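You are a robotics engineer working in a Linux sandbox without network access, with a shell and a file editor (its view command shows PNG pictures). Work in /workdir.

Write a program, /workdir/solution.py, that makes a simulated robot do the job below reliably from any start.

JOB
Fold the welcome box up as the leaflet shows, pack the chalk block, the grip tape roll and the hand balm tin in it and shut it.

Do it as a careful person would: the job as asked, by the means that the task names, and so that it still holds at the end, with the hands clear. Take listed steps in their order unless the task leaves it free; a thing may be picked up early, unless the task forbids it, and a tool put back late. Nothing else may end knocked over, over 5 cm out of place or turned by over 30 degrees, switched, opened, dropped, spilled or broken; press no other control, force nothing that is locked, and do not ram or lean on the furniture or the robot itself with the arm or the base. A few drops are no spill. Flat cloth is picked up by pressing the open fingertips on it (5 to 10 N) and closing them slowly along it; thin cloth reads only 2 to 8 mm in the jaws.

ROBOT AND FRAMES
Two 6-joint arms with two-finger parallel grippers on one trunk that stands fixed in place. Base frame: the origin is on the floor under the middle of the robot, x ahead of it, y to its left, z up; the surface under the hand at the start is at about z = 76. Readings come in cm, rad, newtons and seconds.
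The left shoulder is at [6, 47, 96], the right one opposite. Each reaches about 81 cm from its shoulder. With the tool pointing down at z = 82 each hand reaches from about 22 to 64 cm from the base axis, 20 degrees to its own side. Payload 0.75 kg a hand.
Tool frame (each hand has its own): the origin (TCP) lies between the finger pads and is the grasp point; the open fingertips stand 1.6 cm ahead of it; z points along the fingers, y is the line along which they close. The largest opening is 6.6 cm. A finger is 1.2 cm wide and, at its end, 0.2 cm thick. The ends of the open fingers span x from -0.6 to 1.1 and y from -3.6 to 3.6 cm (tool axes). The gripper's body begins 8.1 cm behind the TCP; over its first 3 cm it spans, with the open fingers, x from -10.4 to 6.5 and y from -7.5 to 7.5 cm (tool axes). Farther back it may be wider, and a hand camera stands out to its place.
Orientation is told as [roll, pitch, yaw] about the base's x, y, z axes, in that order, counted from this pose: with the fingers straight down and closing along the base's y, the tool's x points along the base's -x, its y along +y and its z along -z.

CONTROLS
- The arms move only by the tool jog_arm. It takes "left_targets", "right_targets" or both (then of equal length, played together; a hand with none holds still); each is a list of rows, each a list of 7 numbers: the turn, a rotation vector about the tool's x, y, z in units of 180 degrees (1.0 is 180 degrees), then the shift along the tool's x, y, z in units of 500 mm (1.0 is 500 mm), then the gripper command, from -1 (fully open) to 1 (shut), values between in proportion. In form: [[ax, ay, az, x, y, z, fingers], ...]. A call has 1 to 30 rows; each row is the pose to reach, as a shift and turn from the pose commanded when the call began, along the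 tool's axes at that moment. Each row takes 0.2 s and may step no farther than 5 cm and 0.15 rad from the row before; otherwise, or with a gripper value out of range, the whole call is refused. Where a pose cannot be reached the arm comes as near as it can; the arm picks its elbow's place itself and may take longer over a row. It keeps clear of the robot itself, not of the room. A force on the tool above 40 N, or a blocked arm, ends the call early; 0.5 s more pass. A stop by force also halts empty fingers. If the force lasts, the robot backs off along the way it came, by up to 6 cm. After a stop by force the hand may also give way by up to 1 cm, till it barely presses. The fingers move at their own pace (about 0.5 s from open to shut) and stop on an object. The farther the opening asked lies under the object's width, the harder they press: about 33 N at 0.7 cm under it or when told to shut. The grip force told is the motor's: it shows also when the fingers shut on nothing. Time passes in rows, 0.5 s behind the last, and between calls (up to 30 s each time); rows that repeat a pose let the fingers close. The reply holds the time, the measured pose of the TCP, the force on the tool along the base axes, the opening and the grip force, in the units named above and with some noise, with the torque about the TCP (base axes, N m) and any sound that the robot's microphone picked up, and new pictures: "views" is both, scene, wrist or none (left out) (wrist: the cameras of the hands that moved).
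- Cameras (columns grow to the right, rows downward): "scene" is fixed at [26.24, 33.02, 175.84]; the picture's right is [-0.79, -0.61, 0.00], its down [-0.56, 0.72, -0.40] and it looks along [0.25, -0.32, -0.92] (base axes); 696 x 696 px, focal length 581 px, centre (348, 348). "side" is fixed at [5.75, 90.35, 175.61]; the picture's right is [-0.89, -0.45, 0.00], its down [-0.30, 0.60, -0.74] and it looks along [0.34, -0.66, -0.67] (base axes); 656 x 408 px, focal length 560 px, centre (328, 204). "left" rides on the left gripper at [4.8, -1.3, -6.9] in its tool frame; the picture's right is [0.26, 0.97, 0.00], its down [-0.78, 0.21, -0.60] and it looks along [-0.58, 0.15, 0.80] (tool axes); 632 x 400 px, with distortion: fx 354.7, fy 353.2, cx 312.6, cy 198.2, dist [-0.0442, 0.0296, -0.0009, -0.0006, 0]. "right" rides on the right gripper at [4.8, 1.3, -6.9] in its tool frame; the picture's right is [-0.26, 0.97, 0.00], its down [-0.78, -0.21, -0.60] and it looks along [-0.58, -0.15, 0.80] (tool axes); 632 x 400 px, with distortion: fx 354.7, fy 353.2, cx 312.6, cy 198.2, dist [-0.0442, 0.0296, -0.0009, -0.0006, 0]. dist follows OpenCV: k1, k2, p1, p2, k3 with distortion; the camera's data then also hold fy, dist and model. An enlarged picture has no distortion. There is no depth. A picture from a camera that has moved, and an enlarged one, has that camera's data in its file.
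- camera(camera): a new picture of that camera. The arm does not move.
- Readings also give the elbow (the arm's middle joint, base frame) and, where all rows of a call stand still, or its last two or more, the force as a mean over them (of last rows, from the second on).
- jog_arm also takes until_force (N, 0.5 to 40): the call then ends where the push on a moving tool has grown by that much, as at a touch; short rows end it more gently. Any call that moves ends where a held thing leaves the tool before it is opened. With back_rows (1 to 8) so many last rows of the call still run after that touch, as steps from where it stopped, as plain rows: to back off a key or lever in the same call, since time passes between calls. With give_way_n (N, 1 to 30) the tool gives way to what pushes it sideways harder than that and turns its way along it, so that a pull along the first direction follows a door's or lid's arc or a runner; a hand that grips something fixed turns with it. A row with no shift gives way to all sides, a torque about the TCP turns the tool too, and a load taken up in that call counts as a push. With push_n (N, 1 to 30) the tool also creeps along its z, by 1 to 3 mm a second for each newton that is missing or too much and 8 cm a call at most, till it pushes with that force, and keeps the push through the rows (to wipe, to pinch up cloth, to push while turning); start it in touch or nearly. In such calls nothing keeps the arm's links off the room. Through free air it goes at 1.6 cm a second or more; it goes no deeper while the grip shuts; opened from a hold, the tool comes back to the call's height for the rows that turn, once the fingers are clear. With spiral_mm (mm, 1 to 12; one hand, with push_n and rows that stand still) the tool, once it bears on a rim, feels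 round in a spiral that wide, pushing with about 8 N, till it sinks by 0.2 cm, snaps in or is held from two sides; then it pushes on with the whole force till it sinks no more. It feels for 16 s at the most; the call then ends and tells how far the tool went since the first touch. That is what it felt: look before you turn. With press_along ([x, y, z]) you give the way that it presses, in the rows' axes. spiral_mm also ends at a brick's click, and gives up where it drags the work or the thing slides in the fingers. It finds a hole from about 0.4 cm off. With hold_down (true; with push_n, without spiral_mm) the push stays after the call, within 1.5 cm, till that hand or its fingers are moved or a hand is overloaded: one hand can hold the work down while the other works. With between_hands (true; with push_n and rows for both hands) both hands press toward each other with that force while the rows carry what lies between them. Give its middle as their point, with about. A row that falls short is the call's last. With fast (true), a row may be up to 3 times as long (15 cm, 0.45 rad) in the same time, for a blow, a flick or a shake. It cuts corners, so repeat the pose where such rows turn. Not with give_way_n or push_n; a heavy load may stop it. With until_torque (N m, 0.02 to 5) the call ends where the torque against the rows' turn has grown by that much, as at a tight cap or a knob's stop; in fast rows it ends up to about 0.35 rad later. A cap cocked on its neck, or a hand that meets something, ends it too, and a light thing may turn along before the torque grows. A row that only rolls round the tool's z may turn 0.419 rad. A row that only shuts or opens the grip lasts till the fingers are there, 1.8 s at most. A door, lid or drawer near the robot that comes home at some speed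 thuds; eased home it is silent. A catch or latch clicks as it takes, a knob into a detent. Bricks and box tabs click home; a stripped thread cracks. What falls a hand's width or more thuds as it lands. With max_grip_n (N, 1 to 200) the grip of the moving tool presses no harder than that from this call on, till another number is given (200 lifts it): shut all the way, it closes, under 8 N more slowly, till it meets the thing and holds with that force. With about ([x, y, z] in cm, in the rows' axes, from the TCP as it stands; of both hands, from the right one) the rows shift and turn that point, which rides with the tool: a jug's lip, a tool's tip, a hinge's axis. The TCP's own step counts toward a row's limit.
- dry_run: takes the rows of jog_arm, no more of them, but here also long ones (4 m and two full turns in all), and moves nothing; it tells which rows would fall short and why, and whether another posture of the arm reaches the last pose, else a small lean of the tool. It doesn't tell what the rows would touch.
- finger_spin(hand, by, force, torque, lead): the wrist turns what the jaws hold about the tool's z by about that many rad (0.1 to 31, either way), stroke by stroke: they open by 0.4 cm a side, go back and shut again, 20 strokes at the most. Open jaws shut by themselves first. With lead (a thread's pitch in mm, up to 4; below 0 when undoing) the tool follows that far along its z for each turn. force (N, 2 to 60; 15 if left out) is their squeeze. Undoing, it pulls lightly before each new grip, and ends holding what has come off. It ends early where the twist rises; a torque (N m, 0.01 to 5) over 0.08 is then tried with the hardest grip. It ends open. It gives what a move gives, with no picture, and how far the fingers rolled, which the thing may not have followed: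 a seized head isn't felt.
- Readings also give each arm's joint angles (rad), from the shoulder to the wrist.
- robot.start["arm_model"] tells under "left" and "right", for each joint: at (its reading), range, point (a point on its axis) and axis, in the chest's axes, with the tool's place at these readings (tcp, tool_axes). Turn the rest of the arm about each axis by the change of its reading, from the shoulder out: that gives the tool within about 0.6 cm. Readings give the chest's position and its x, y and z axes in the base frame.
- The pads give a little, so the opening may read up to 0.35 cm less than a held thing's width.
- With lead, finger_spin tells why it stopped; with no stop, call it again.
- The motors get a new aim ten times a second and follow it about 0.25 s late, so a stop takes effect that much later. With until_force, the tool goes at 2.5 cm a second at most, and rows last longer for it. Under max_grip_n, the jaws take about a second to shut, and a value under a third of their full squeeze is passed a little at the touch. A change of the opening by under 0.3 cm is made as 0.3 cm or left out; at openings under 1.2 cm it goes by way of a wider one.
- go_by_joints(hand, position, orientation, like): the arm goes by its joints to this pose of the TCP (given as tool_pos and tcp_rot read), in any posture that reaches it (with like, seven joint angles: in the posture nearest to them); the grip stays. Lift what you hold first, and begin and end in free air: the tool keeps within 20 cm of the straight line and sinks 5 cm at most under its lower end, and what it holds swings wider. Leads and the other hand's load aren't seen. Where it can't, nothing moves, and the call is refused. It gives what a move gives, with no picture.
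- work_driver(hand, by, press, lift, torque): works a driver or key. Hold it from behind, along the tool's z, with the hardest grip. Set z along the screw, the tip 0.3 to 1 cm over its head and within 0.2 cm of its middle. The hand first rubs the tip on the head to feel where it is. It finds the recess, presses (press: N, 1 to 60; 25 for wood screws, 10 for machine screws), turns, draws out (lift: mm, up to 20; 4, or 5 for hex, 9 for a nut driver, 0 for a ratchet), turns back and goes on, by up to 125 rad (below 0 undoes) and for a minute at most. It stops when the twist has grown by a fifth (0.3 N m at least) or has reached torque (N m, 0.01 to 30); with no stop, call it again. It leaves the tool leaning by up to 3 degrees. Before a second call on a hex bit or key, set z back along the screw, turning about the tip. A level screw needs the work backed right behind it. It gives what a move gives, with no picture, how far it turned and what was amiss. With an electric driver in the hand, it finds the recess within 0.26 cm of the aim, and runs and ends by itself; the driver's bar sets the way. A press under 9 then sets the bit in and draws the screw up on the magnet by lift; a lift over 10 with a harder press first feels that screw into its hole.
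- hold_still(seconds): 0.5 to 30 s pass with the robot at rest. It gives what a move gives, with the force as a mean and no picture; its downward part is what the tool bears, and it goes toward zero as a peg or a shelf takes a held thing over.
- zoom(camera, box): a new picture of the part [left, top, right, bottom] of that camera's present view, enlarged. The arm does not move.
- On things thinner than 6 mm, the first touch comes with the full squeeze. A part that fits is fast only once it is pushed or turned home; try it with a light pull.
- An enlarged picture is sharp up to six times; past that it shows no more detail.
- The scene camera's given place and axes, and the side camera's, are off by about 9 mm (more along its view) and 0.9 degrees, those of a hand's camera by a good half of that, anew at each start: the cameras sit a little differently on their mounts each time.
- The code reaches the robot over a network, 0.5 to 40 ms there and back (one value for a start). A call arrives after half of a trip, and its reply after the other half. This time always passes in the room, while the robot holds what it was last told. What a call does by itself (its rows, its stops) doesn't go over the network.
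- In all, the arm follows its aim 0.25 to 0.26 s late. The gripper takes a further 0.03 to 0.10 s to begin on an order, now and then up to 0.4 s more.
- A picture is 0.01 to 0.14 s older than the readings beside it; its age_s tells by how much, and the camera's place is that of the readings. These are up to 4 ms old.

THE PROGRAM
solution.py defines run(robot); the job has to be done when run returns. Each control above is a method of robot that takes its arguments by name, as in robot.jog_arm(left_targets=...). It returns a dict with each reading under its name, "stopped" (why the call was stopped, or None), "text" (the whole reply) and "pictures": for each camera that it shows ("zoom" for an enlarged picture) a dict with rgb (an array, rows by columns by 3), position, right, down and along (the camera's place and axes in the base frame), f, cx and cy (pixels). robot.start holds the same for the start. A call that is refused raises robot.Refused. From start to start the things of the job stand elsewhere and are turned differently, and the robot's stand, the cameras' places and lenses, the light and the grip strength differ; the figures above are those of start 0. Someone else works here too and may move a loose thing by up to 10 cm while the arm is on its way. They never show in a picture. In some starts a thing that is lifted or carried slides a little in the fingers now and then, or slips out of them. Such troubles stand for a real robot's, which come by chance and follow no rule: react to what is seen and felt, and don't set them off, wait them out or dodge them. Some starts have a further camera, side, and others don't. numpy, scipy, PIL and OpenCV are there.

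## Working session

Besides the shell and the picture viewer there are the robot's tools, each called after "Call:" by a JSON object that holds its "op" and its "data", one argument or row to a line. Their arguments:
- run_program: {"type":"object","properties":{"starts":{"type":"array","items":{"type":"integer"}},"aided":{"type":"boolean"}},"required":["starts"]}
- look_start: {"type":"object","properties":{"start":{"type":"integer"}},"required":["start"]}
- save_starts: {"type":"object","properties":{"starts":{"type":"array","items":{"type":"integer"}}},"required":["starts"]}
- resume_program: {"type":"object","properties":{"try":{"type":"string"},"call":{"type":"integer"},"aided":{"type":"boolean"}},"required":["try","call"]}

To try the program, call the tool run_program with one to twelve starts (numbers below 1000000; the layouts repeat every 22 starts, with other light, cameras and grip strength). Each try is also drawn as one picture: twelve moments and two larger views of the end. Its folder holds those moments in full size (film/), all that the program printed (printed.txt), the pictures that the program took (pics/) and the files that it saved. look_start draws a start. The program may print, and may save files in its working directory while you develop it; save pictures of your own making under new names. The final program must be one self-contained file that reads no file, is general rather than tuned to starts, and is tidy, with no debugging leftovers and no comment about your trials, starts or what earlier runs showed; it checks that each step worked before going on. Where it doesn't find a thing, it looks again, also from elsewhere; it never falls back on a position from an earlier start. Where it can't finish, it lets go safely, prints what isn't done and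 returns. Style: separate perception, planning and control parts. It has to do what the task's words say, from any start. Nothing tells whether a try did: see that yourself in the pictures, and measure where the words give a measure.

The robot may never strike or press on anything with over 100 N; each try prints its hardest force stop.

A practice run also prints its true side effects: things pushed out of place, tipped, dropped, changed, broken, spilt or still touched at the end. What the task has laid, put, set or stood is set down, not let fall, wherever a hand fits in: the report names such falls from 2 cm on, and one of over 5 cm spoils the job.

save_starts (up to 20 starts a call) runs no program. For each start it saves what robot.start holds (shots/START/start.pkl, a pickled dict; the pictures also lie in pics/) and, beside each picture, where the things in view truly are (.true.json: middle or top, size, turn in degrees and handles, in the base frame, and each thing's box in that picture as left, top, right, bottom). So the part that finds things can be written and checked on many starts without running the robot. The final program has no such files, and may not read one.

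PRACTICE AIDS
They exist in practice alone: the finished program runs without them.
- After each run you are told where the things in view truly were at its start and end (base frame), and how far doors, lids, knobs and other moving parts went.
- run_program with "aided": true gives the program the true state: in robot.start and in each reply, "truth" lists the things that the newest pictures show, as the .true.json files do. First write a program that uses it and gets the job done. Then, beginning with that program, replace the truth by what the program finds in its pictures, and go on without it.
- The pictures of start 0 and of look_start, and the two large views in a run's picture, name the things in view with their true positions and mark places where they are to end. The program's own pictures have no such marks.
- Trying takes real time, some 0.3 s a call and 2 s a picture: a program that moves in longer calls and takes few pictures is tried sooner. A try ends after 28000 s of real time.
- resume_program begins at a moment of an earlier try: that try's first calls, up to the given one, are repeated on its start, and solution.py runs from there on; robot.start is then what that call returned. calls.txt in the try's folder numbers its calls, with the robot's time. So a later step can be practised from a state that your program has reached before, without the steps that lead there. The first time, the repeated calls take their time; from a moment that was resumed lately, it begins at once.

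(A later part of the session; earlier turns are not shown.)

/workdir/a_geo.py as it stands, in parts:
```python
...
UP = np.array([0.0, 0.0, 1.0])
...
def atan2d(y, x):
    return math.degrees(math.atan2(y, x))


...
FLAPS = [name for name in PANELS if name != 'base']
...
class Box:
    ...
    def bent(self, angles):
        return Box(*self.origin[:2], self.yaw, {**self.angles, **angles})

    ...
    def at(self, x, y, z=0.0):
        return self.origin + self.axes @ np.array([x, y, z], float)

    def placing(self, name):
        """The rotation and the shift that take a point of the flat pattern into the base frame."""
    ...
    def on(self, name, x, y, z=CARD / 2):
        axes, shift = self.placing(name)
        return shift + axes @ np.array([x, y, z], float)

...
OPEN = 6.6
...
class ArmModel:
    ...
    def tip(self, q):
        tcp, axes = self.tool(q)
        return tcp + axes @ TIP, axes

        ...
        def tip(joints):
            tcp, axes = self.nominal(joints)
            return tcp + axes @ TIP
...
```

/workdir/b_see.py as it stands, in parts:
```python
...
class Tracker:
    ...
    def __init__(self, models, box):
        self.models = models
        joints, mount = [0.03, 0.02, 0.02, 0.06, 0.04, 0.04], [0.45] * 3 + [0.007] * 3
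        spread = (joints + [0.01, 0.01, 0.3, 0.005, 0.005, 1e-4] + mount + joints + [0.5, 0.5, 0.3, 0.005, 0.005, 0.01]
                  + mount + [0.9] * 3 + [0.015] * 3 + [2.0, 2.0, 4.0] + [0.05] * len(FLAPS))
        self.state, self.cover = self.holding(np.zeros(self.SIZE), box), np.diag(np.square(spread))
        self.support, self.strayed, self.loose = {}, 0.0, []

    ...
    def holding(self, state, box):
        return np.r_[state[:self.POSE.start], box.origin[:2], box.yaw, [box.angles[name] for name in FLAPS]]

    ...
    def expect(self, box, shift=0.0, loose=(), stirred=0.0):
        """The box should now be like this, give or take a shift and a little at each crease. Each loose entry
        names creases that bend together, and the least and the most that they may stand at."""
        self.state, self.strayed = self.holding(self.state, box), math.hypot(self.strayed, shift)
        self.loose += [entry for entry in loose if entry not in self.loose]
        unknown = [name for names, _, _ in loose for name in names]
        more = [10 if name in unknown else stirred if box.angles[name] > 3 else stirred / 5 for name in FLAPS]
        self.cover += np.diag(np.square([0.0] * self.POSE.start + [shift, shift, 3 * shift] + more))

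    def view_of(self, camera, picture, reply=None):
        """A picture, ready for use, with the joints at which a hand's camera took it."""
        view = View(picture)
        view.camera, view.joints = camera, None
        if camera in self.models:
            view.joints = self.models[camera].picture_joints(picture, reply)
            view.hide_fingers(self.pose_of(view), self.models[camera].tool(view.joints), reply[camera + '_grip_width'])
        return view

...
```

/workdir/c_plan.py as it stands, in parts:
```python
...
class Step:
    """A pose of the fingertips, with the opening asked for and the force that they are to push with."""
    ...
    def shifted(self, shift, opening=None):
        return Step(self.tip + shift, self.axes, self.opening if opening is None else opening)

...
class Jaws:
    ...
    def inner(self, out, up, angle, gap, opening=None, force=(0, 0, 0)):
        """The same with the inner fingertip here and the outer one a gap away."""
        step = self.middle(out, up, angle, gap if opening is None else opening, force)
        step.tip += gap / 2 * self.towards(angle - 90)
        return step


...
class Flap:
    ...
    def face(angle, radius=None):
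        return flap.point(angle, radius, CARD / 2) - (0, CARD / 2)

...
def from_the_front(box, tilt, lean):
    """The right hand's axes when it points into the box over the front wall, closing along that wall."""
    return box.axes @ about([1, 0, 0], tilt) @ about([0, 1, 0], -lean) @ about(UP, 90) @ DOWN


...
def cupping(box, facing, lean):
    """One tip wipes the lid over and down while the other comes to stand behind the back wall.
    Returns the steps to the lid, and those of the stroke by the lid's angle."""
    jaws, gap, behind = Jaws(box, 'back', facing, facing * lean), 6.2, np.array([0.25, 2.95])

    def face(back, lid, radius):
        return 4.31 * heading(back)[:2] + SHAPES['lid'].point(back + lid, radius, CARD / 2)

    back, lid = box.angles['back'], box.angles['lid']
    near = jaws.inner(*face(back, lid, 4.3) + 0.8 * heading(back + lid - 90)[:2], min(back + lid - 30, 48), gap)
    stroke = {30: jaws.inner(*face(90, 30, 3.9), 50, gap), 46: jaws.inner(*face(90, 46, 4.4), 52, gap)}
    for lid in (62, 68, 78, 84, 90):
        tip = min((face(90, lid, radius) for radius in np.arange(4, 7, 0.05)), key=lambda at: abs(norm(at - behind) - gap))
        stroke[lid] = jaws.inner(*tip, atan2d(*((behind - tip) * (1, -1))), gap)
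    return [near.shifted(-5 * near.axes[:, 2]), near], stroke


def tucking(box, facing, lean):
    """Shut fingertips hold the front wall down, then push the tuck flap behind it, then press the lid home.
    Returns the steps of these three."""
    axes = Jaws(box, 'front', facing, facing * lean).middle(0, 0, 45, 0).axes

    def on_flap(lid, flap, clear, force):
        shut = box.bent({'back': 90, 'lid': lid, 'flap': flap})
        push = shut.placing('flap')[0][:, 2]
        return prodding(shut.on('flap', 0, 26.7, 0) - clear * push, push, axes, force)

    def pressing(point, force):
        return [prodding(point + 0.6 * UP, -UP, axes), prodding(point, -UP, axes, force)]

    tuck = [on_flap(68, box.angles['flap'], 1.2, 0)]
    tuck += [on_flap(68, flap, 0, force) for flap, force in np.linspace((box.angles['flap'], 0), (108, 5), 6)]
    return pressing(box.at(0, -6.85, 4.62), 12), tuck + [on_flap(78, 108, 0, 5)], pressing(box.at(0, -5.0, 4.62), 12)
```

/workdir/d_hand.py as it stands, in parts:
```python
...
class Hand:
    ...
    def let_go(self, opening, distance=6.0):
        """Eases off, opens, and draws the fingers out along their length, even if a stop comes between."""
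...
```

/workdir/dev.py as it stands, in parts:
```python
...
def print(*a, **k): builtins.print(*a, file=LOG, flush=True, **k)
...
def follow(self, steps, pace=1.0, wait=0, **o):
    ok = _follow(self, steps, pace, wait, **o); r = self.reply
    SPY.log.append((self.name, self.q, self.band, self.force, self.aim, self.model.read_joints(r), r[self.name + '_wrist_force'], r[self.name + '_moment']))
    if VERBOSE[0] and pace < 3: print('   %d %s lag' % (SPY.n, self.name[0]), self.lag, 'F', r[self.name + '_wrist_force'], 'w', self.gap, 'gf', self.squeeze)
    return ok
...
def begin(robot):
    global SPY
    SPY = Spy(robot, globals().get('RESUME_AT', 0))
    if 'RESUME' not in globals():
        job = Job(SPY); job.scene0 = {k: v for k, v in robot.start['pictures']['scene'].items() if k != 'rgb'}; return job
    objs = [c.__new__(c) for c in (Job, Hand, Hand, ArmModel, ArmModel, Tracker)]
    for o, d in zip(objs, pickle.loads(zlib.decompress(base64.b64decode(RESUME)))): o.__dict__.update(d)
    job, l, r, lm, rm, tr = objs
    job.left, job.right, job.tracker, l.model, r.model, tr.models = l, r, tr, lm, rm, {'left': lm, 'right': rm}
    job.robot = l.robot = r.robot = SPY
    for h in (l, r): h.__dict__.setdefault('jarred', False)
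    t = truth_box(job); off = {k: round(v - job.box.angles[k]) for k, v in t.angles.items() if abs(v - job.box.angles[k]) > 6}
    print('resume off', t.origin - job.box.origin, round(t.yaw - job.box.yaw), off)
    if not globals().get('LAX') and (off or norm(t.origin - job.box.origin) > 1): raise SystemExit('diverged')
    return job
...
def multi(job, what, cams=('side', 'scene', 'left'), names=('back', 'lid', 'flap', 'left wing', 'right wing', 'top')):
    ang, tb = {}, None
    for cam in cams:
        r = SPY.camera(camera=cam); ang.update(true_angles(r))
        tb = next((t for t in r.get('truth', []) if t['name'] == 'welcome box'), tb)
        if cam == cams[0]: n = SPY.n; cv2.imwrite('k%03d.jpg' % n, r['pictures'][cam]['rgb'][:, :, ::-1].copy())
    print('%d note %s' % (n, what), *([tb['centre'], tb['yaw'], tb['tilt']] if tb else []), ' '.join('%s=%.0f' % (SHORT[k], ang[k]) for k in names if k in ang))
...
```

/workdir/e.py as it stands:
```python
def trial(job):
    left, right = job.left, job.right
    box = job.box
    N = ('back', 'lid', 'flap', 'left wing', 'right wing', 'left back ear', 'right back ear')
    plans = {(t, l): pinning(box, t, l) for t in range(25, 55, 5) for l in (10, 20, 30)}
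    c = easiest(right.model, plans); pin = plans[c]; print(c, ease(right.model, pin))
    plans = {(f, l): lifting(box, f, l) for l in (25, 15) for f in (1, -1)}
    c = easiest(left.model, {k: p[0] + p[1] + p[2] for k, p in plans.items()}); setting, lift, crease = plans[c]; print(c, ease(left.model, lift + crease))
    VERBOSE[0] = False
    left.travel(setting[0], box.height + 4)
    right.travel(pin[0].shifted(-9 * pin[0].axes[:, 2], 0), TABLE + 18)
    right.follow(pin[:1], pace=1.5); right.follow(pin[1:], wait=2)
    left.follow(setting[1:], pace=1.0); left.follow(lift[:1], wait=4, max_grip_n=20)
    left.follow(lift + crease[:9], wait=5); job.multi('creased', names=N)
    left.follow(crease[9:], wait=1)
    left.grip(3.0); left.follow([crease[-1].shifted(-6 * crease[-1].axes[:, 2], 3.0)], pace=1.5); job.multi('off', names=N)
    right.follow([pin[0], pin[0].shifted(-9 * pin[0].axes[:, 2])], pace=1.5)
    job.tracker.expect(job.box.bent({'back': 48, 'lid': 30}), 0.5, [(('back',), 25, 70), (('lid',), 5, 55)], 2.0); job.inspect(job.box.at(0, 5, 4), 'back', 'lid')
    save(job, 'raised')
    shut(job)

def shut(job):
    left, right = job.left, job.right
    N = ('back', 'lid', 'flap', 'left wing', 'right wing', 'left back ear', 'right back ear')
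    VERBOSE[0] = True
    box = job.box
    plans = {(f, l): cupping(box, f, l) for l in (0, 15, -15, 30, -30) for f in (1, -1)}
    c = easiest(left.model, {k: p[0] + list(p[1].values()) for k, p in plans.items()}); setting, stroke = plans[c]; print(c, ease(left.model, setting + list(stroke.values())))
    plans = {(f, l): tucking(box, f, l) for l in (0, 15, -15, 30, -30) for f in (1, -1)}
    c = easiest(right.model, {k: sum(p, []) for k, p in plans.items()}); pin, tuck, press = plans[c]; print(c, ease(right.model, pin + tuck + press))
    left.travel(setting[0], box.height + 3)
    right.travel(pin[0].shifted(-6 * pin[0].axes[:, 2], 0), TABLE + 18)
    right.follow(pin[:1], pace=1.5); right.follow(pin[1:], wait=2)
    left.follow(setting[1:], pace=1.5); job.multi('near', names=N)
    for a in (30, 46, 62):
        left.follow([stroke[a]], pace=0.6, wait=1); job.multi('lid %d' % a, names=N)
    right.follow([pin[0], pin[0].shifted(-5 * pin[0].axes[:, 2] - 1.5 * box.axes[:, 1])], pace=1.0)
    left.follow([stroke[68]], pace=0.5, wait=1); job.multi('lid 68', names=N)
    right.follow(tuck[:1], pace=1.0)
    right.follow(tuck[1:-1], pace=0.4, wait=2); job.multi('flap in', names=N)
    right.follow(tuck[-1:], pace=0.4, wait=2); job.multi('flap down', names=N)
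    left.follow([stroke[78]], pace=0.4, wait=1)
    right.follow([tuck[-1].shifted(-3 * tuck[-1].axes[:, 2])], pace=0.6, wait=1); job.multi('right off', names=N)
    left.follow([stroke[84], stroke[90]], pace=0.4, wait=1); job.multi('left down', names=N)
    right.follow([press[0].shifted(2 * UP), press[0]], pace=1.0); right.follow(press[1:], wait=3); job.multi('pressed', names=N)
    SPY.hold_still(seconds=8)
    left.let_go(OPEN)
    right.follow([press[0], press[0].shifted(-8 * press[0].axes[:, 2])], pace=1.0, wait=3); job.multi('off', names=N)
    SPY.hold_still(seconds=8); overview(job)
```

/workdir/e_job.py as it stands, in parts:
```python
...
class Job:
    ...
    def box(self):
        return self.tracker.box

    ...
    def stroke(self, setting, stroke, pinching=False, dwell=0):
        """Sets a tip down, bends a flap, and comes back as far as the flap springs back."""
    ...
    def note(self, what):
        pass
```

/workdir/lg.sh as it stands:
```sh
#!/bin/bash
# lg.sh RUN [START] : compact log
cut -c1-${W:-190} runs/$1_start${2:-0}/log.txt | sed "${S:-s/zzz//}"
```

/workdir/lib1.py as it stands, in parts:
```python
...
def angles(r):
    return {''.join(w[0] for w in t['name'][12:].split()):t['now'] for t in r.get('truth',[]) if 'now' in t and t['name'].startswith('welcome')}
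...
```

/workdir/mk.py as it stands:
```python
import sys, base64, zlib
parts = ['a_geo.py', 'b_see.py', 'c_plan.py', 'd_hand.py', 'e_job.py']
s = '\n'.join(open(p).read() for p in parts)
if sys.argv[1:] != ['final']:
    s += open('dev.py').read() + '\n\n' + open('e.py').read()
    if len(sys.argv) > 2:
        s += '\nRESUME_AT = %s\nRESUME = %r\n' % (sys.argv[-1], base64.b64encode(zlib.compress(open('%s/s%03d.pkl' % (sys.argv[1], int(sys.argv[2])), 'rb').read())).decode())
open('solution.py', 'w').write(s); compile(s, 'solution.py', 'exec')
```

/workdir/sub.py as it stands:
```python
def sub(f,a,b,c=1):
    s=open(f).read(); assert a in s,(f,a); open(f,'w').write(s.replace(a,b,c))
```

View /workdir/v/m.png

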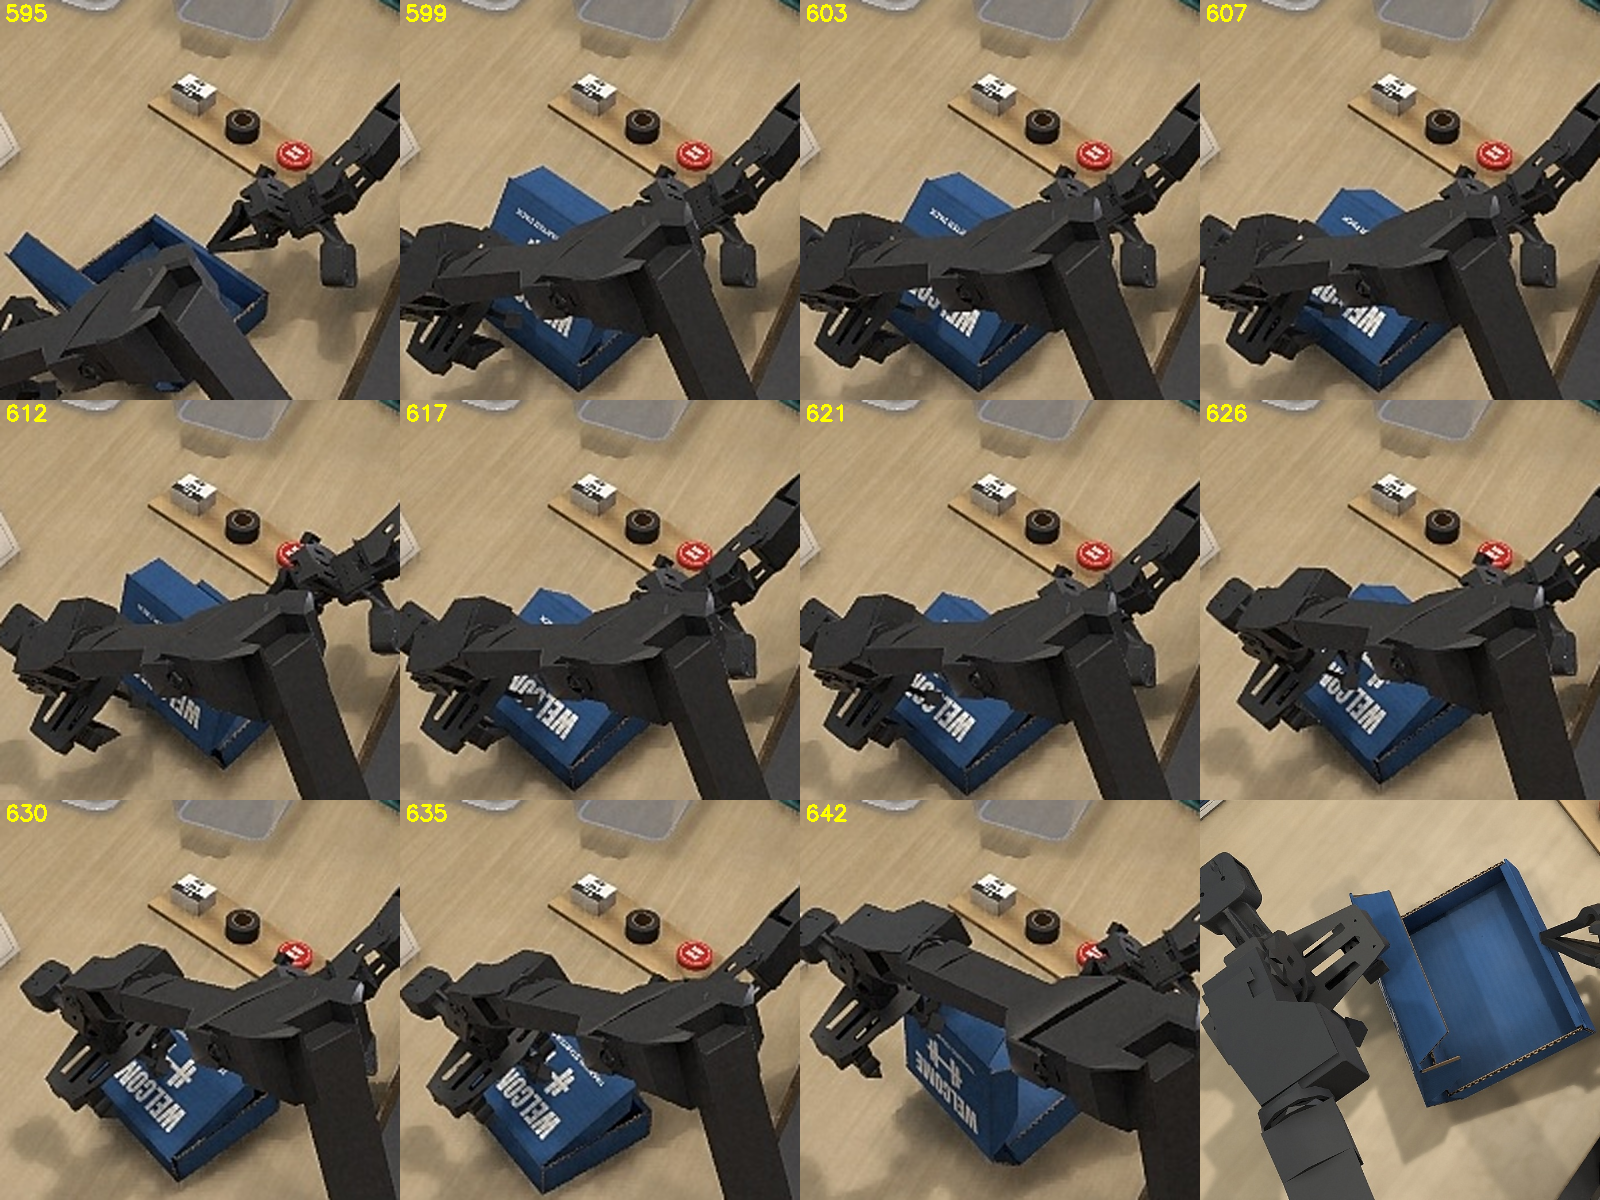

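```bash
cd /workdir; python3 - <<'E'
import cv2,numpy as np
im=cv2.imread('runs/060_start0/k646.jpg'); print(im.shape); h=im.shape[0]
c=im[int(.2*h):int(.55*h),int(.65*h):]; c=cv2.resize(c,(700,700),interpolation=cv2.INTER_CUBIC); c=np.clip(c*1.8,0,255).astype('u1')
cv2.imwrite('v/m.png',c)
E
```

```text
(696, 696, 3)
```

View /workdir/v/m.png

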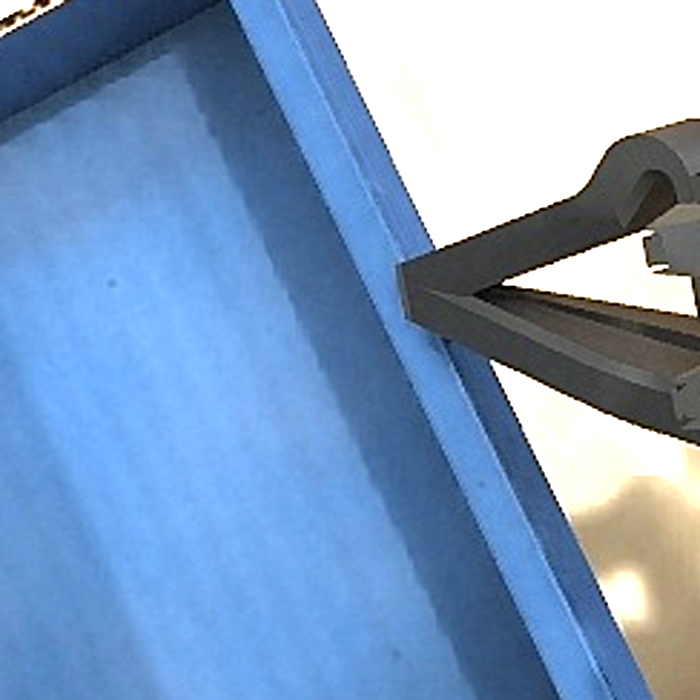

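```bash
cd /workdir
python3 - <<'E'
s=open('c_plan.py').read()
i=s.index('def tucking(')
s=s[:i]+'''def tucking(box, tilt):
    """Both fingertips stand before the front wall, then push the tuck flap behind it, then press the lid home.
    Returns the steps of these three."""
    axes = from_the_front(box, tilt, 0)

    def touching(point, edge, force=(0, 0, 0)):
        return Step(point + 0.58 * edge * axes[:, 0], axes, 4.0, force)

    def on_flap(lid, flap, clear, force):
        shut = box.bent({'back': 90, 'lid': lid, 'flap': flap})
        push = shut.placing('flap')[0][:, 2]
        return touching(shut.on('flap', 0, 26.2, 0) - clear * push, 1, force * push)

    tuck = [on_flap(68, box.angles['flap'], 1.5, 0)]
    tuck += [on_flap(68, flap, 0, force) for flap, force in np.linspace((box.angles['flap'], 0), (110, 6), 6)]
    return ([touching(box.at(0, y, 3.2), 1) for y in (-8.5, -7.35)], tuck + [on_flap(79, 110, 0, 6)],
            [touching(box.at(0, -5.0, z), -1, -force * UP) for z, force in ((7.5, 0), (4.62, 0), (4.62, 10))])
'''
open('c_plan.py','w').write(s)
s=open('e.py').read()
s=s[s.index('def shut(job)'):].replace('def shut(job)','def trial(job)')
s=s.replace("{(f, l): tucking(box, f, l) for l in (0, 15, -15, 30, -30) for f in (1, -1)}","{t: tucking(box, t) for t in (45, 50, 40)}")
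s=s.replace("-6 * pin[0].axes[:, 2], 0)","-6 * pin[0].axes[:, 2])")
s=s.replace("right.follow([pin[0], pin[0].shifted(-5 * pin[0].axes[:, 2] - 1.5 * box.axes[:, 1])], pace=1.0)\n    left.follow([stroke[68]], pace=0.5, wait=1); job.multi('lid 68', names=N)",
 "left.follow([stroke[68]], pace=0.5, wait=1); job.multi('lid 68', names=N)\n    right.follow([pin[0], pin[0].shifted(-2.5 * box.axes[:, 1] + 5 * UP)], pace=1.0); job.multi('unpinned', names=N)")
s=s.replace("right.follow([press[0].shifted(2 * UP), press[0]], pace=1.0); right.follow(press[1:], wait=3)","right.follow(press[:1], pace=1.0); right.follow(press[1:], pace=0.5, wait=3)")
s=s.replace("right.follow([press[0], press[0].shifted","right.follow([press[1], press[0], press[0].shifted")
open('e.py','w').write(s)
E
cat > crop.py <<'E'
import cv2,numpy as np,sys,re
run=sys.argv[1]; y0,y1,x0,x1=map(int,sys.argv[2].split(',')); ims=[]
ns=[int(a) for a in sys.argv[3:]] or [int(m) for m in re.findall(r'^(\d+) (?:note|over)',open('runs/%s/log.txt'%run).read(),re.M)]
for n in ns:
    im=cv2.imread('runs/%s/k%03d.jpg'%(run,n))
    if im.shape[:2]==(408,656): im=im[y0:y1,x0:x1]
    im=cv2.resize(im,(380,380),interpolation=cv2.INTER_CUBIC); cv2.putText(im,str(n),(5,20),0,.7,(0,255,255),2); ims.append(im)
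while len(ims)%4: ims.append(np.zeros_like(ims[0]))
cv2.imwrite('v/m.png',np.vstack([np.hstack(ims[i:i+4]) for i in range(0,len(ims),4)]))
E
python3 mk.py runs/060_start0 589
```

```text
(no output)
```

Call:
{"op": "resume_program", "data": {
  "try": "runs/060_start0",
  "call": 589,
  "aided": true
}}

```text
start 0: the program crashed; ended at 1396 s after 2 calls; force stops 0; side effects: none; picture: runs/061_start0/film.png
truly, at the start (base frame, cm): welcome box middle [43.4, 12.1, 76.1], turned -54.0 degrees; chalk block middle [54.4, -19.2, 78.3], turned 165.0 degrees; welcome box inside top [43.6, 12.2, 76.3], turned -54.0 degrees; grip tape roll middle [45.9, -16.3, 78.1], turned 161.0 degrees; hand balm tin middle [37.3, -13.4, 78.1], turned 161.0 degrees; welcome box left front ear middle [29.4, 15.1, 76.1], turned to -0.0 degrees (shut 90.0, open 0.0); welcome box inner wall middle [31.9, 3.6, 76.1], turned to 0.0 degrees (shut 90.0, open 0.0); welcome box wall top middle [33.9, 5.1, 76.1], turned to 0.0 degrees (shut 90.0, open 0.0); goods board middle [45.9, -16.3, 76.4], turned 161.0 degrees; welcome box front wall middle [35.9, 6.6, 76.1], turned to -0.0 degrees (shut 90.0, open 0.0); welcome box right front ear middle [42.1, -2.3, 76.1], turned to -0.0 degrees (shut 90.0, open 0.0); welcome box left side middle [37.0, 20.8, 76.1], turned to 0.0 degrees (shut 90.0, open 0.0); table box left latch middle [58.7, -32.7, 87.9], turned to 148.0 degrees (shut 0.0, open 150.0); welcome box right side middle [49.8, 3.4, 76.1], turned to -0.0 degrees (shut 90.0, open 0.0); welcome box left back ear middle [44.5, 26.3, 76.1], turned to 0.0 degrees (shut 90.0, open 0.0); welcome box back wall middle [51.0, 17.6, 76.1], turned to -0.0 degrees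 (shut 90.0, open 0.0)
truly, at the end (base frame, cm): welcome box middle [41.7, 15.0, 76.1], turned -17.0 degrees; chalk block middle [54.4, -19.2, 78.3], turned 165.0 degrees; welcome box inside top [41.7, 15.2, 76.3], turned -17.0 degrees; grip tape roll middle [45.9, -16.3, 78.1], turned 161.0 degrees; hand balm tin middle [37.3, -13.4, 78.1], turned 161.0 degrees; welcome box wall top middle [39.6, 8.5, 80.5], turned to 85.1 degrees (shut 90.0, open 0.0); welcome box lid flap middle [46.0, 28.9, 93.0], turned to 52.4 degrees (shut 90.0, open 0.0); welcome box front wall middle [39.5, 8.2, 78.3], turned to 89.3 degrees (shut 90.0, open 0.0); welcome box inner wall middle [39.7, 8.9, 78.4], turned to 93.9 degrees (shut 90.0, open 0.0); welcome box left lid wing middle [37.4, 28.3, 86.3], turned to 93.8 degrees (shut 90.0, open 0.0); welcome box left front ear middle [33.9, 10.3, 78.4], turned to 89.5 degrees (shut 90.0, open 0.0); welcome box lid middle [45.5, 27.2, 85.4], turned to 20.9 degrees (shut 90.0, open 0.0); welcome box right side middle [50.0, 12.4, 78.3], turned to 88.9 degrees (shut 90.0, open 0.0); welcome box right lid wing middle [52.7, 23.5, 86.3], turned to 98.2 degrees (shut 90.0, open 0.0); welcome box left side middle [33.4, 17.6, 78.3], turned to 88.9 degrees (shut 90.0, open 0.0); welcome box left back ear middle [37.8, 23.6, 78.3], turned to 85.2 degrees (shut 90.0, open 0.0)
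truly, parts that move: welcome box left front ear turns from 90 (shut) to 0 (open) degrees: -0 at the start, -0 to 90.5 on the way, 89.5 at the end; welcome box inner wall turns from 90 (shut) to 0 (open) degrees: 0 at the start, 0 to 94.3 on the way, 93.9 at the end; welcome box wall top turns from 90 (shut) to 0 (open) degrees: 0 at the start, 0 to 85.1 on the way, 85.1 at the end; welcome box front wall turns from 90 (shut) to 0 (open) degrees: -0 at the start, -0 to 90.4 on the way, 89.3 at the end; welcome box right front ear turns from 90 (shut) to 0 (open) degrees: -0 at the start, -0 to -0 on the way, -0 at the end; welcome box left side turns from 90 (shut) to 0 (open) degrees: 0 at the start, 0 to 88.9 on the way, 88.9 at the end; table box left latch turns from 0 (shut) to 150 (open) degrees: 148 at the start, 148 to 148 on the way, 148 at the end; welcome box right side turns from 90 (shut) to 0 (open) degrees: -0 at the start, -0 to 88.9 on the way, 88.9 at the end
diverged
```

```bash
cd /workdir; W=260 S='s/[rl][fb]e=[0-9?]* *//g;s/\(front\|[lr]s\)=[0-9?]* *//g' ./lg.sh 061
```

```text
resume off [0.09 0.07 0.  ] 1 {'top': 8}
```

```bash
cd /workdir; python3 - <<'E'
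from sub import sub
sub('dev.py',"if abs(v - job.box.angles[k]) > 6}","if abs(v - job.box.angles[k]) > 6 and k not in ('top', 'inner')}")
sub('dev.py',"    for h in (l, r): h.__dict__.setdefault('jarred', False)\n","    for h in (l, r): h.__dict__.setdefault('jarred', False)\n    tr.__dict__.setdefault('locked', ())\n")
sub('b_see.py',"self.support, self.strayed, self.loose = {}, 0.0, []","self.support, self.strayed, self.loose, self.locked = {}, 0.0, [], ()")
sub('b_see.py',"more = [10 if name in unknown else stirred if box.angles[name] > 3 else stirred / 5 for name in FLAPS]",
"more = [10 if name in unknown else 0 if name in self.locked else stirred if box.angles[name] > 3 else stirred / 5\n                for name in FLAPS]")
sub('b_see.py',"    def view_of(self, camera",'''    def lock(self, angles):
        """These creases are held fast from now on."""
        self.state, self.locked = self.holding(self.state, self.box.bent(angles)), tuple(angles)
        for name in angles:
            i = self.ANGLES.start + FLAPS.index(name)
            self.cover[i], self.cover[:, i], self.cover[i, i] = 0, 0, 0.5 ** 2

    def view_of(self, camera''')
E
python3 mk.py runs/060_start0 589
```

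```text
(no output)
```

Call:
{"op": "resume_program", "data": {
  "try": "runs/060_start0",
  "call": 589,
  "aided": true
}}

```text
start 0: the program ran to its end; ended at 1461 s after 62 calls; force stops 0; side effects: welcome lid is still touched; picture: runs/062_start0/film.png
truly, at the start (base frame, cm): welcome box middle [43.4, 12.1, 76.1], turned -54.0 degrees; chalk block middle [54.4, -19.2, 78.3], turned 165.0 degrees; welcome box inside top [43.6, 12.2, 76.3], turned -54.0 degrees; grip tape roll middle [45.9, -16.3, 78.1], turned 161.0 degrees; hand balm tin middle [37.3, -13.4, 78.1], turned 161.0 degrees; welcome box left front ear middle [29.4, 15.1, 76.1], turned to -0.0 degrees (shut 90.0, open 0.0); welcome box inner wall middle [31.9, 3.6, 76.1], turned to 0.0 degrees (shut 90.0, open 0.0); welcome box wall top middle [33.9, 5.1, 76.1], turned to 0.0 degrees (shut 90.0, open 0.0); goods board middle [45.9, -16.3, 76.4], turned 161.0 degrees; welcome box front wall middle [35.9, 6.6, 76.1], turned to -0.0 degrees (shut 90.0, open 0.0); welcome box right front ear middle [42.1, -2.3, 76.1], turned to -0.0 degrees (shut 90.0, open 0.0); welcome box left side middle [37.0, 20.8, 76.1], turned to 0.0 degrees (shut 90.0, open 0.0); table box left latch middle [58.7, -32.7, 87.9], turned to 148.0 degrees (shut 0.0, open 150.0); welcome box right side middle [49.8, 3.4, 76.1], turned to -0.0 degrees (shut 90.0, open 0.0); welcome box left back ear middle [44.5, 26.3, 76.1], turned to 0.0 degrees (shut 90.0, open 0.0); welcome box back wall middle [51.0, 17.6, 76.1], turned to -0.0 degrees (shut 90.0, open 0.0)
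truly, at the end (base frame, cm): welcome box middle [41.6, 14.1, 76.2], turned -18.0 degrees; chalk block middle [54.4, -19.2, 78.3], turned 165.0 degrees; grip tape roll middle [45.9, -16.3, 78.1], turned 161.0 degrees; hand balm tin middle [37.3, -13.4, 78.1], turned 161.0 degrees; welcome box lid middle [43.1, 18.9, 85.4], turned to 61.3 degrees (shut 90.0, open 0.0); welcome box lid flap middle [41.6, 14.3, 92.2], turned to -2.8 degrees (shut 90.0, open 0.0); welcome box right lid wing middle [50.3, 15.1, 84.7], turned to 98.1 degrees (shut 90.0, open 0.0); welcome box left lid wing middle [35.0, 20.0, 84.7], turned to 93.8 degrees (shut 90.0, open 0.0); welcome box back wall middle [44.0, 21.8, 78.1], turned to 64.9 degrees (shut 90.0, open 0.0); welcome box wall top middle [39.5, 7.6, 80.4], turned to 95.0 degrees (shut 90.0, open 0.0); welcome box right back ear middle [49.6, 18.8, 78.3], turned to 87.7 degrees (shut 90.0, open 0.0); welcome box left back ear middle [37.8, 22.6, 78.3], turned to 87.7 degrees (shut 90.0, open 0.0); welcome box front wall middle [39.4, 7.3, 78.3], turned to 89.3 degrees (shut 90.0, open 0.0); welcome box inner wall middle [39.6, 8.0, 78.3], turned to 84.0 degrees (shut 90.0, open 0.0); welcome box left front ear middle [33.8, 9.4, 78.3], turned to 89.5 degrees (shut 90.0, open 0.0); welcome box right side middle [49.8, 11.5, 78.3], turned to 89.7 degrees (shut 90.0, open 0.0)
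truly, parts that move: welcome box left front ear turns from 90 (shut) to 0 (open) degrees: -0 at the start, -0 to 89.5 on the way, 89.5 at the end; welcome box inner wall turns from 90 (shut) to 0 (open) degrees: 0 at the start, 0 to 93.9 on the way, 84 at the end; welcome box wall top turns from 90 (shut) to 0 (open) degrees: 0 at the start, 0 to 95 on the way, 95 at the end; welcome box front wall turns from 90 (shut) to 0 (open) degrees: -0 at the start, -0 to 89.4 on the way, 89.3 at the end; welcome box right front ear turns from 90 (shut) to 0 (open) degrees: -0 at the start, -0 to -0 on the way, -0 at the end; welcome box left side turns from 90 (shut) to 0 (open) degrees: 0 at the start, 0 to 89.7 on the way, 89.7 at the end; table box left latch turns from 0 (shut) to 150 (open) degrees: 148 at the start, 148 to 148 on the way, 148 at the end; welcome box right side turns from 90 (shut) to 0 (open) degrees: -0 at the start, -0 to 89.7 on the way, 89.7 at the end
```

```bash
cd /workdir; W=260 S='s/[rl][fb]e=[0-9?]* *//g;s/\(front\|[lr]s\)=[0-9?]* *//g' ./lg.sh 062
```

```text
resume off [0.09 0.07 0.  ] 1 {}
(-1, 0) 0.4810135186305209
40 0.268252886144111
   594 r lag [-0.04 -0.17 -0.2 ] F [-8.6, -12.9, 4.7] w 4.0 gf 0.0
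   595 r lag [-0.02 -0.14 -0.29] F [-10.8, -13.7, 3.0] w 4.0 gf 0.0
   596 l lag [-0.08  0.09 -0.06] F [2.0, 0.2, 4.5] w 6.19 gf 0.1
597 note near [41.7, 15.0, 76.1] -17.0 0 back=46 lid=21 flap=52 lw=94 rw=98 
   600 l lag [-0.09  0.23 -0.26] F [9.1, -0.8, -6.5] w 6.19 gf 0.1
601 note lid 30 [41.5, 15.0, 76.2] -17.0 0 back=90 lid=29 lw=94 rw=98 
   604 l lag [ 0.12  0.4  -0.11] F [14.1, 0.1, -4.9] w 6.19 gf 0.1
605 note lid 46 [41.7, 15.0, 76.4] -18.0 2 back=91 lid=43 flap=52 lw=94 rw=98 
   608 l lag [ 0.11  0.49 -0.02] F [-0.5, 5.0, 5.6] w 6.19 gf 0.1
609 note lid 62 [41.6, 14.9, 76.1] -18.0 0 back=91 lid=58 flap=52 lw=94 rw=98 
   612 l lag [0.3  0.26 0.14] F [0.8, 3.3, -5.6] w 6.19 gf 0.1
613 note lid 68 [41.8, 14.9, 76.1] -18.0 0 back=91 lid=64 flap=52 lw=94 rw=98 
   616 r lag [ 0.09 -0.05 -0.08] F [9.4, 13.2, -6.4] w 4.0 gf 0.0
617 note unpinned [41.8, 14.6, 76.1] -18.0 0 back=91 lid=61 flap=52 lw=94 rw=98 
   620 r lag [ 0.1  -0.31 -0.57] F [-12.0, -18.0, 0.6] w 4.0 gf 0.1
   621 r lag [ 0.08  0.06 -0.17] F [-10.0, -18.4, 2.5] w 4.03 gf 1.0
622 note flap in [41.9, 14.4, 76.1] -18.0 0 back=90 lid=55 flap=104 lw=94 rw=98 
   625 r lag [0.18 0.67 1.19] F [4.6, 3.6, 4.9] w 4.0 gf 0.1
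626 note flap down [42.1, 15.2, 76.1] -18.0 0 back=89 lid=62 flap=95 lw=94 rw=98 
   629 l lag [0.61 0.17 1.26] F [-0.7, 5.9, 4.4] w 6.19 gf 0.3
   630 r lag [ 0.09 -0.02  0.04] F [11.1, 16.4, -5.7] w 4.0 gf 0.1
631 note right off [42.1, 15.0, 76.1] -18.0 0 back=91 lid=65 flap=54 lw=94 rw=98 
   634 l lag [ 0.25 -0.09  0.47] F [-9.5, 6.1, 5.0] w 6.19 gf 0.5
635 note left down [41.9, 15.0, 76.1] -17.0 0 back=91 lid=85 flap=42 lw=94 rw=98 
   638 r lag [ 0.01 -0.18 -0.27] F [-10.8, -18.3, 1.1] w 4.0 gf 0.0
   639 r lag [ 0.06 -0.05 -0.04] F [3.6, 2.2, 20.6] w 4.0 gf 0.2
640 note pressed [41.8, 14.9, 76.2] -17.0 0 back=90 lid=90 flap=-49 lw=94 rw=98 
   644 l lag [ 0.1  -0.03  0.1 ] F [2.5, -1.8, -7.5] w 6.59 gf 0.0
   645 l lag [ 0.14  0.08 -0.01] F [1.3, 0.0, -8.4] w 6.59 gf 0.1
   646 r lag [ 0.02 -0.    0.03] F [10.5, 15.6, -5.0] w 4.0 gf 0.1
647 note off [41.6, 14.2, 76.2] -18.0 0 back=66 lid=61 flap=-3 lw=94 rw=98 
651 over  lid=61 flap=-3 rw=98 lw=94 back=65 top=95 inner=84 
```

```bash
cd /workdir
python3 - <<'E'
from sub import sub
sub('c_plan.py',"""    stroke = {30: jaws.inner(*face(90, 30, 3.9), 50, gap), 46: jaws.inner(*face(90, 46, 4.4), 52, gap)}
    for lid in (62, 68, 78, 84, 90):
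""","""    stroke = {30: jaws.inner(*face(90, 30, 3.9), 50, gap), 46: jaws.inner(*face(90, 46, 4.4), 52, gap, force=-1.5 * UP)}
    for lid, force in ((62, 3), (72, 4), (82, 5), (90, 5)):
""")
sub('c_plan.py',"atan2d(*((behind - tip) * (1, -1))), gap)","atan2d(*((behind - tip) * (1, -1))), gap, force=-force * UP)")
s=open('c_plan.py').read()
i=s.index('    def on_flap(lid'); j=s.index('    return ([touching(box.at(0, y')
s=s[:i]+'''    def on_flap(lid, flap, force, down):
        shut = box.bent({'back': 90, 'lid': lid, 'flap': flap})
        return touching(shut.on('flap', 0, 26.2, 0), 1, -force * shut.placing('lid')[0][:, 1] - down * UP)

    tuck = [on_flap(66, flap, force, 1) for flap, force in np.linspace((box.angles['flap'] + 5, 0), (110, 7), 6)]
    tuck = [tuck[0].shifted(4.5 * UP)] + tuck + [on_flap(79, 110, 7, 4)]
'''+s[j:]
s=s.replace("tuck + [on_flap(79, 110, 0, 6)],","tuck,")
open('c_plan.py','w').write(s)
s=open('e.py').read()
i=s.index("    left.follow([stroke[68]]"); j=s.index("    right.follow(press[:1]")
s=s[:i]+'''    out = pin[0].shifted(-2.5 * box.axes[:, 1])
    right.follow([pin[0], out, Step([*out.tip[:2], tuck[0].tip[2]], out.axes)], pace=1.5); job.multi('unpinned', names=N)
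    job.note('right view', 'right')
    right.follow(tuck[:1], pace=1.0); right.follow(tuck[1:2], pace=0.5, wait=1); job.multi('on flap', names=N)
    right.follow(tuck[2:-1], pace=0.4, wait=2); job.multi('flap in', names=N)
    right.follow(tuck[-1:], pace=0.4, wait=2); job.multi('flap down', names=N)
    left.follow([stroke[72], stroke[82]], pace=0.4, wait=1); job.multi('left follows', names=N)
    right.follow([tuck[-1].shifted(-0.6 * box.axes[:, 1]), tuck[-1].shifted(-3 * tuck[-1].axes[:, 2])], pace=0.6, wait=1); job.multi('right off', names=N)
    left.follow([stroke[90]], pace=0.4, wait=1); job.multi('left down', names=N)
'''+s[j:]
s=s.replace("left.let_go(OPEN)","left.let_go(OPEN, 12)")
s=s.replace("for a in (30, 46, 62):\n        left.follow([stroke[a]], pace=0.6, wait=1); job.multi('lid %d' % a, names=N)","left.follow([stroke[a] for a in (30, 46, 62)], pace=0.6, wait=1); job.multi('lid 62', names=N)")
s=s.replace("; job.multi('near', names=N)","")
open('e.py','w').write(s)
E
python3 mk.py runs/060_start0 589
```

```text
(no output)
```

Call:
{"op": "resume_program", "data": {
  "try": "runs/060_start0",
  "call": 589,
  "aided": true
}}

```text
start 0: the program ran to its end; ended at 1462 s after 55 calls; force stops 0; side effects: none; picture: runs/063_start0/film.png
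truly, at the start (base frame, cm): welcome box middle [43.4, 12.1, 76.1], turned -54.0 degrees; chalk block middle [54.4, -19.2, 78.3], turned 165.0 degrees; welcome box inside top [43.6, 12.2, 76.3], turned -54.0 degrees; grip tape roll middle [45.9, -16.3, 78.1], turned 161.0 degrees; hand balm tin middle [37.3, -13.4, 78.1], turned 161.0 degrees; welcome box left front ear middle [29.4, 15.1, 76.1], turned to -0.0 degrees (shut 90.0, open 0.0); welcome box inner wall middle [31.9, 3.6, 76.1], turned to 0.0 degrees (shut 90.0, open 0.0); welcome box wall top middle [33.9, 5.1, 76.1], turned to 0.0 degrees (shut 90.0, open 0.0); goods board middle [45.9, -16.3, 76.4], turned 161.0 degrees; welcome box front wall middle [35.9, 6.6, 76.1], turned to -0.0 degrees (shut 90.0, open 0.0); welcome box right front ear middle [42.1, -2.3, 76.1], turned to -0.0 degrees (shut 90.0, open 0.0); welcome box left side middle [37.0, 20.8, 76.1], turned to 0.0 degrees (shut 90.0, open 0.0); table box left latch middle [58.7, -32.7, 87.9], turned to 148.0 degrees (shut 0.0, open 150.0); welcome box right side middle [49.8, 3.4, 76.1], turned to -0.0 degrees (shut 90.0, open 0.0); welcome box left back ear middle [44.5, 26.3, 76.1], turned to 0.0 degrees (shut 90.0, open 0.0); welcome box back wall middle [51.0, 17.6, 76.1], turned to -0.0 degrees (shut 90.0, open 0.0)
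truly, at the end (base frame, cm): welcome box middle [41.5, 15.2, 76.1], turned -18.0 degrees; chalk block middle [54.4, -19.2, 78.3], turned 165.0 degrees; welcome box inside top [41.6, 15.3, 76.3], turned -18.0 degrees; grip tape roll middle [45.9, -16.3, 78.1], turned 161.0 degrees; hand balm tin middle [37.3, -13.4, 78.1], turned 161.0 degrees; welcome box wall top middle [39.4, 8.6, 80.4], turned to 92.3 degrees (shut 90.0, open 0.0); welcome box front wall middle [39.3, 8.3, 78.3], turned to 89.4 degrees (shut 90.0, open 0.0); welcome box inner wall middle [39.5, 9.0, 78.3], turned to 88.1 degrees (shut 90.0, open 0.0); welcome box lid flap middle [39.7, 9.4, 78.2], turned to 82.8 degrees (shut 90.0, open 0.0); welcome box left front ear middle [33.8, 10.5, 78.3], turned to 89.5 degrees (shut 90.0, open 0.0); welcome box back wall middle [43.7, 22.1, 78.3], turned to 87.2 degrees (shut 90.0, open 0.0); welcome box lid middle [41.7, 15.8, 80.2], turned to 95.2 degrees (shut 90.0, open 0.0); welcome box left back ear middle [37.7, 23.6, 78.3], turned to 89.3 degrees (shut 90.0, open 0.0); welcome box right lid wing middle [49.3, 13.2, 78.6], turned to 97.2 degrees (shut 90.0, open 0.0); welcome box left lid wing middle [33.9, 18.1, 78.5], turned to 93.0 degrees (shut 90.0, open 0.0); welcome box right side middle [49.8, 12.5, 78.3], turned to 89.6 degrees (shut 90.0, open 0.0)
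truly, parts that move: welcome box left front ear turns from 90 (shut) to 0 (open) degrees: -0 at the start, -0 to 89.5 on the way, 89.5 at the end; welcome box inner wall turns from 90 (shut) to 0 (open) degrees: 0 at the start, 0 to 93.9 on the way, 88.1 at the end; welcome box wall top turns from 90 (shut) to 0 (open) degrees: 0 at the start, 0 to 92.3 on the way, 92.3 at the end; welcome box front wall turns from 90 (shut) to 0 (open) degrees: -0 at the start, -0 to 89.4 on the way, 89.4 at the end; welcome box right front ear turns from 90 (shut) to 0 (open) degrees: -0 at the start, -0 to -0 on the way, -0 at the end; welcome box left side turns from 90 (shut) to 0 (open) degrees: 0 at the start, 0 to 89.6 on the way, 89.6 at the end; table box left latch turns from 0 (shut) to 150 (open) degrees: 148 at the start, 148 to 148 on the way, 148 at the end; welcome box right side turns from 90 (shut) to 0 (open) degrees: -0 at the start, -0 to 89.6 on the way, 89.6 at the end
```

```bash
cd /workdir; W=260 S='s/[rl][fb]e=[0-9?]* *//g;s/\(front\|[lr][sw]\)=[0-9?]* *//g' ./lg.sh 063
```

```text
resume off [0.09 0.07 0.  ] 1 {}
(-1, 0) 0.4810135186305209
40 0.268252886144111
   594 r lag [-0.14 -0.15 -0.23] F [-8.8, -12.8, 3.6] w 4.0 gf 0.0
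   595 r lag [-0.04 -0.13 -0.24] F [-10.5, -12.8, 3.3] w 4.0 gf 0.1
   596 l lag [-0.01  0.1  -0.04] F [2.3, 1.6, 4.6] w 6.19 gf 0.0
   597 l lag [ 0.04  0.59 -0.58] F [3.4, 3.4, 5.9] w 6.19 gf 0.1
598 note lid 62 [41.6, 14.9, 76.1] -17.0 0 back=91 lid=64 flap=52 
   601 r lag [ 0.17 -0.14 -0.09] F [-1.4, -2.3, -7.3] w 4.0 gf 0.1
602 note unpinned [41.4, 14.5, 76.1] -18.0 0 back=91 lid=64 flap=52 
605 note right view [41.4, 14.5, 76.1] -18.0 0 back=91 lid=64 flap=52 top=86 inner=94
   606 r lag [ 0.04 -0.15 -0.29] F [-11.5, -16.6, 0.2] w 4.0 gf 0.1
   607 r lag [-0.1  -0.09 -0.42] F [2.8, 3.3, 5.9] w 4.0 gf 0.0
608 note on flap [41.5, 14.7, 76.1] -17.0 0 back=90 lid=68 flap=63 
   611 r lag [-0.51  0.09 -1.  ] F [-12.6, -20.9, 3.0] w 4.0 gf 0.0
612 note flap in [41.6, 15.3, 76.2] -18.0 0 back=85 lid=77 flap=88 
   615 r lag [-0.31  0.51 -0.15] F [1.0, 2.0, 10.1] w 4.0 gf 0.0
616 note flap down [41.6, 15.4, 76.1] -18.0 0 back=85 lid=77 flap=98 
   619 l lag [ 0.16  0.51 -0.35] F [2.4, 3.1, -1.4] w 6.19 gf 0.0
620 note left follows [41.6, 15.4, 76.1] -18.0 0 back=87 lid=89 flap=89 
   623 r lag [ 0.08 -0.04 -0.04] F [12.0, 15.8, -6.7] w 4.0 gf 0.1
624 note right off [41.5, 15.2, 76.1] -18.0 0 back=87 lid=89 flap=89 
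   627 l lag [ 0.03  0.19 -0.3 ] F [-6.1, 6.4, 10.0] w 6.23 gf 1.0
628 note left down [41.5, 15.2, 76.1] -18.0 0 back=89 lid=94 flap=84 
   631 r lag [-0.08 -0.16 -0.23] F [-12.8, -18.8, 2.2] w 4.0 gf 0.1
   632 r lag [-0.19 -0.25 -0.6 ] F [-3.9, -7.0, 19.1] w 4.0 gf 0.1
633 note pressed [41.5, 15.2, 76.1] -18.0 0 back=89 lid=94 flap=85 
   637 l lag [ 0.14  0.04 -0.23] F [0.1, -1.3, -2.8] w 6.59 gf 0.0
   638 l lag [0.03 0.11 0.01] F [1.0, -1.2, -7.7] w 6.59 gf 0.1
   639 r lag [ 0.02 -0.04  0.04] F [10.1, 14.7, -3.9] w 4.0 gf 0.1
640 note off [41.5, 15.2, 76.1] -18.0 0 back=87 lid=95 flap=83 
644 over  top=92 inner=88 flap=83 back=87 lid=95 
```

```bash
cd /workdir; python3 crop.py 063_start0 130,330,250,450; grep -i -c click runs/063_start0/log.txt; grep -i "heard\|click" runs/063_start0/log.txt
```

```text
0
```

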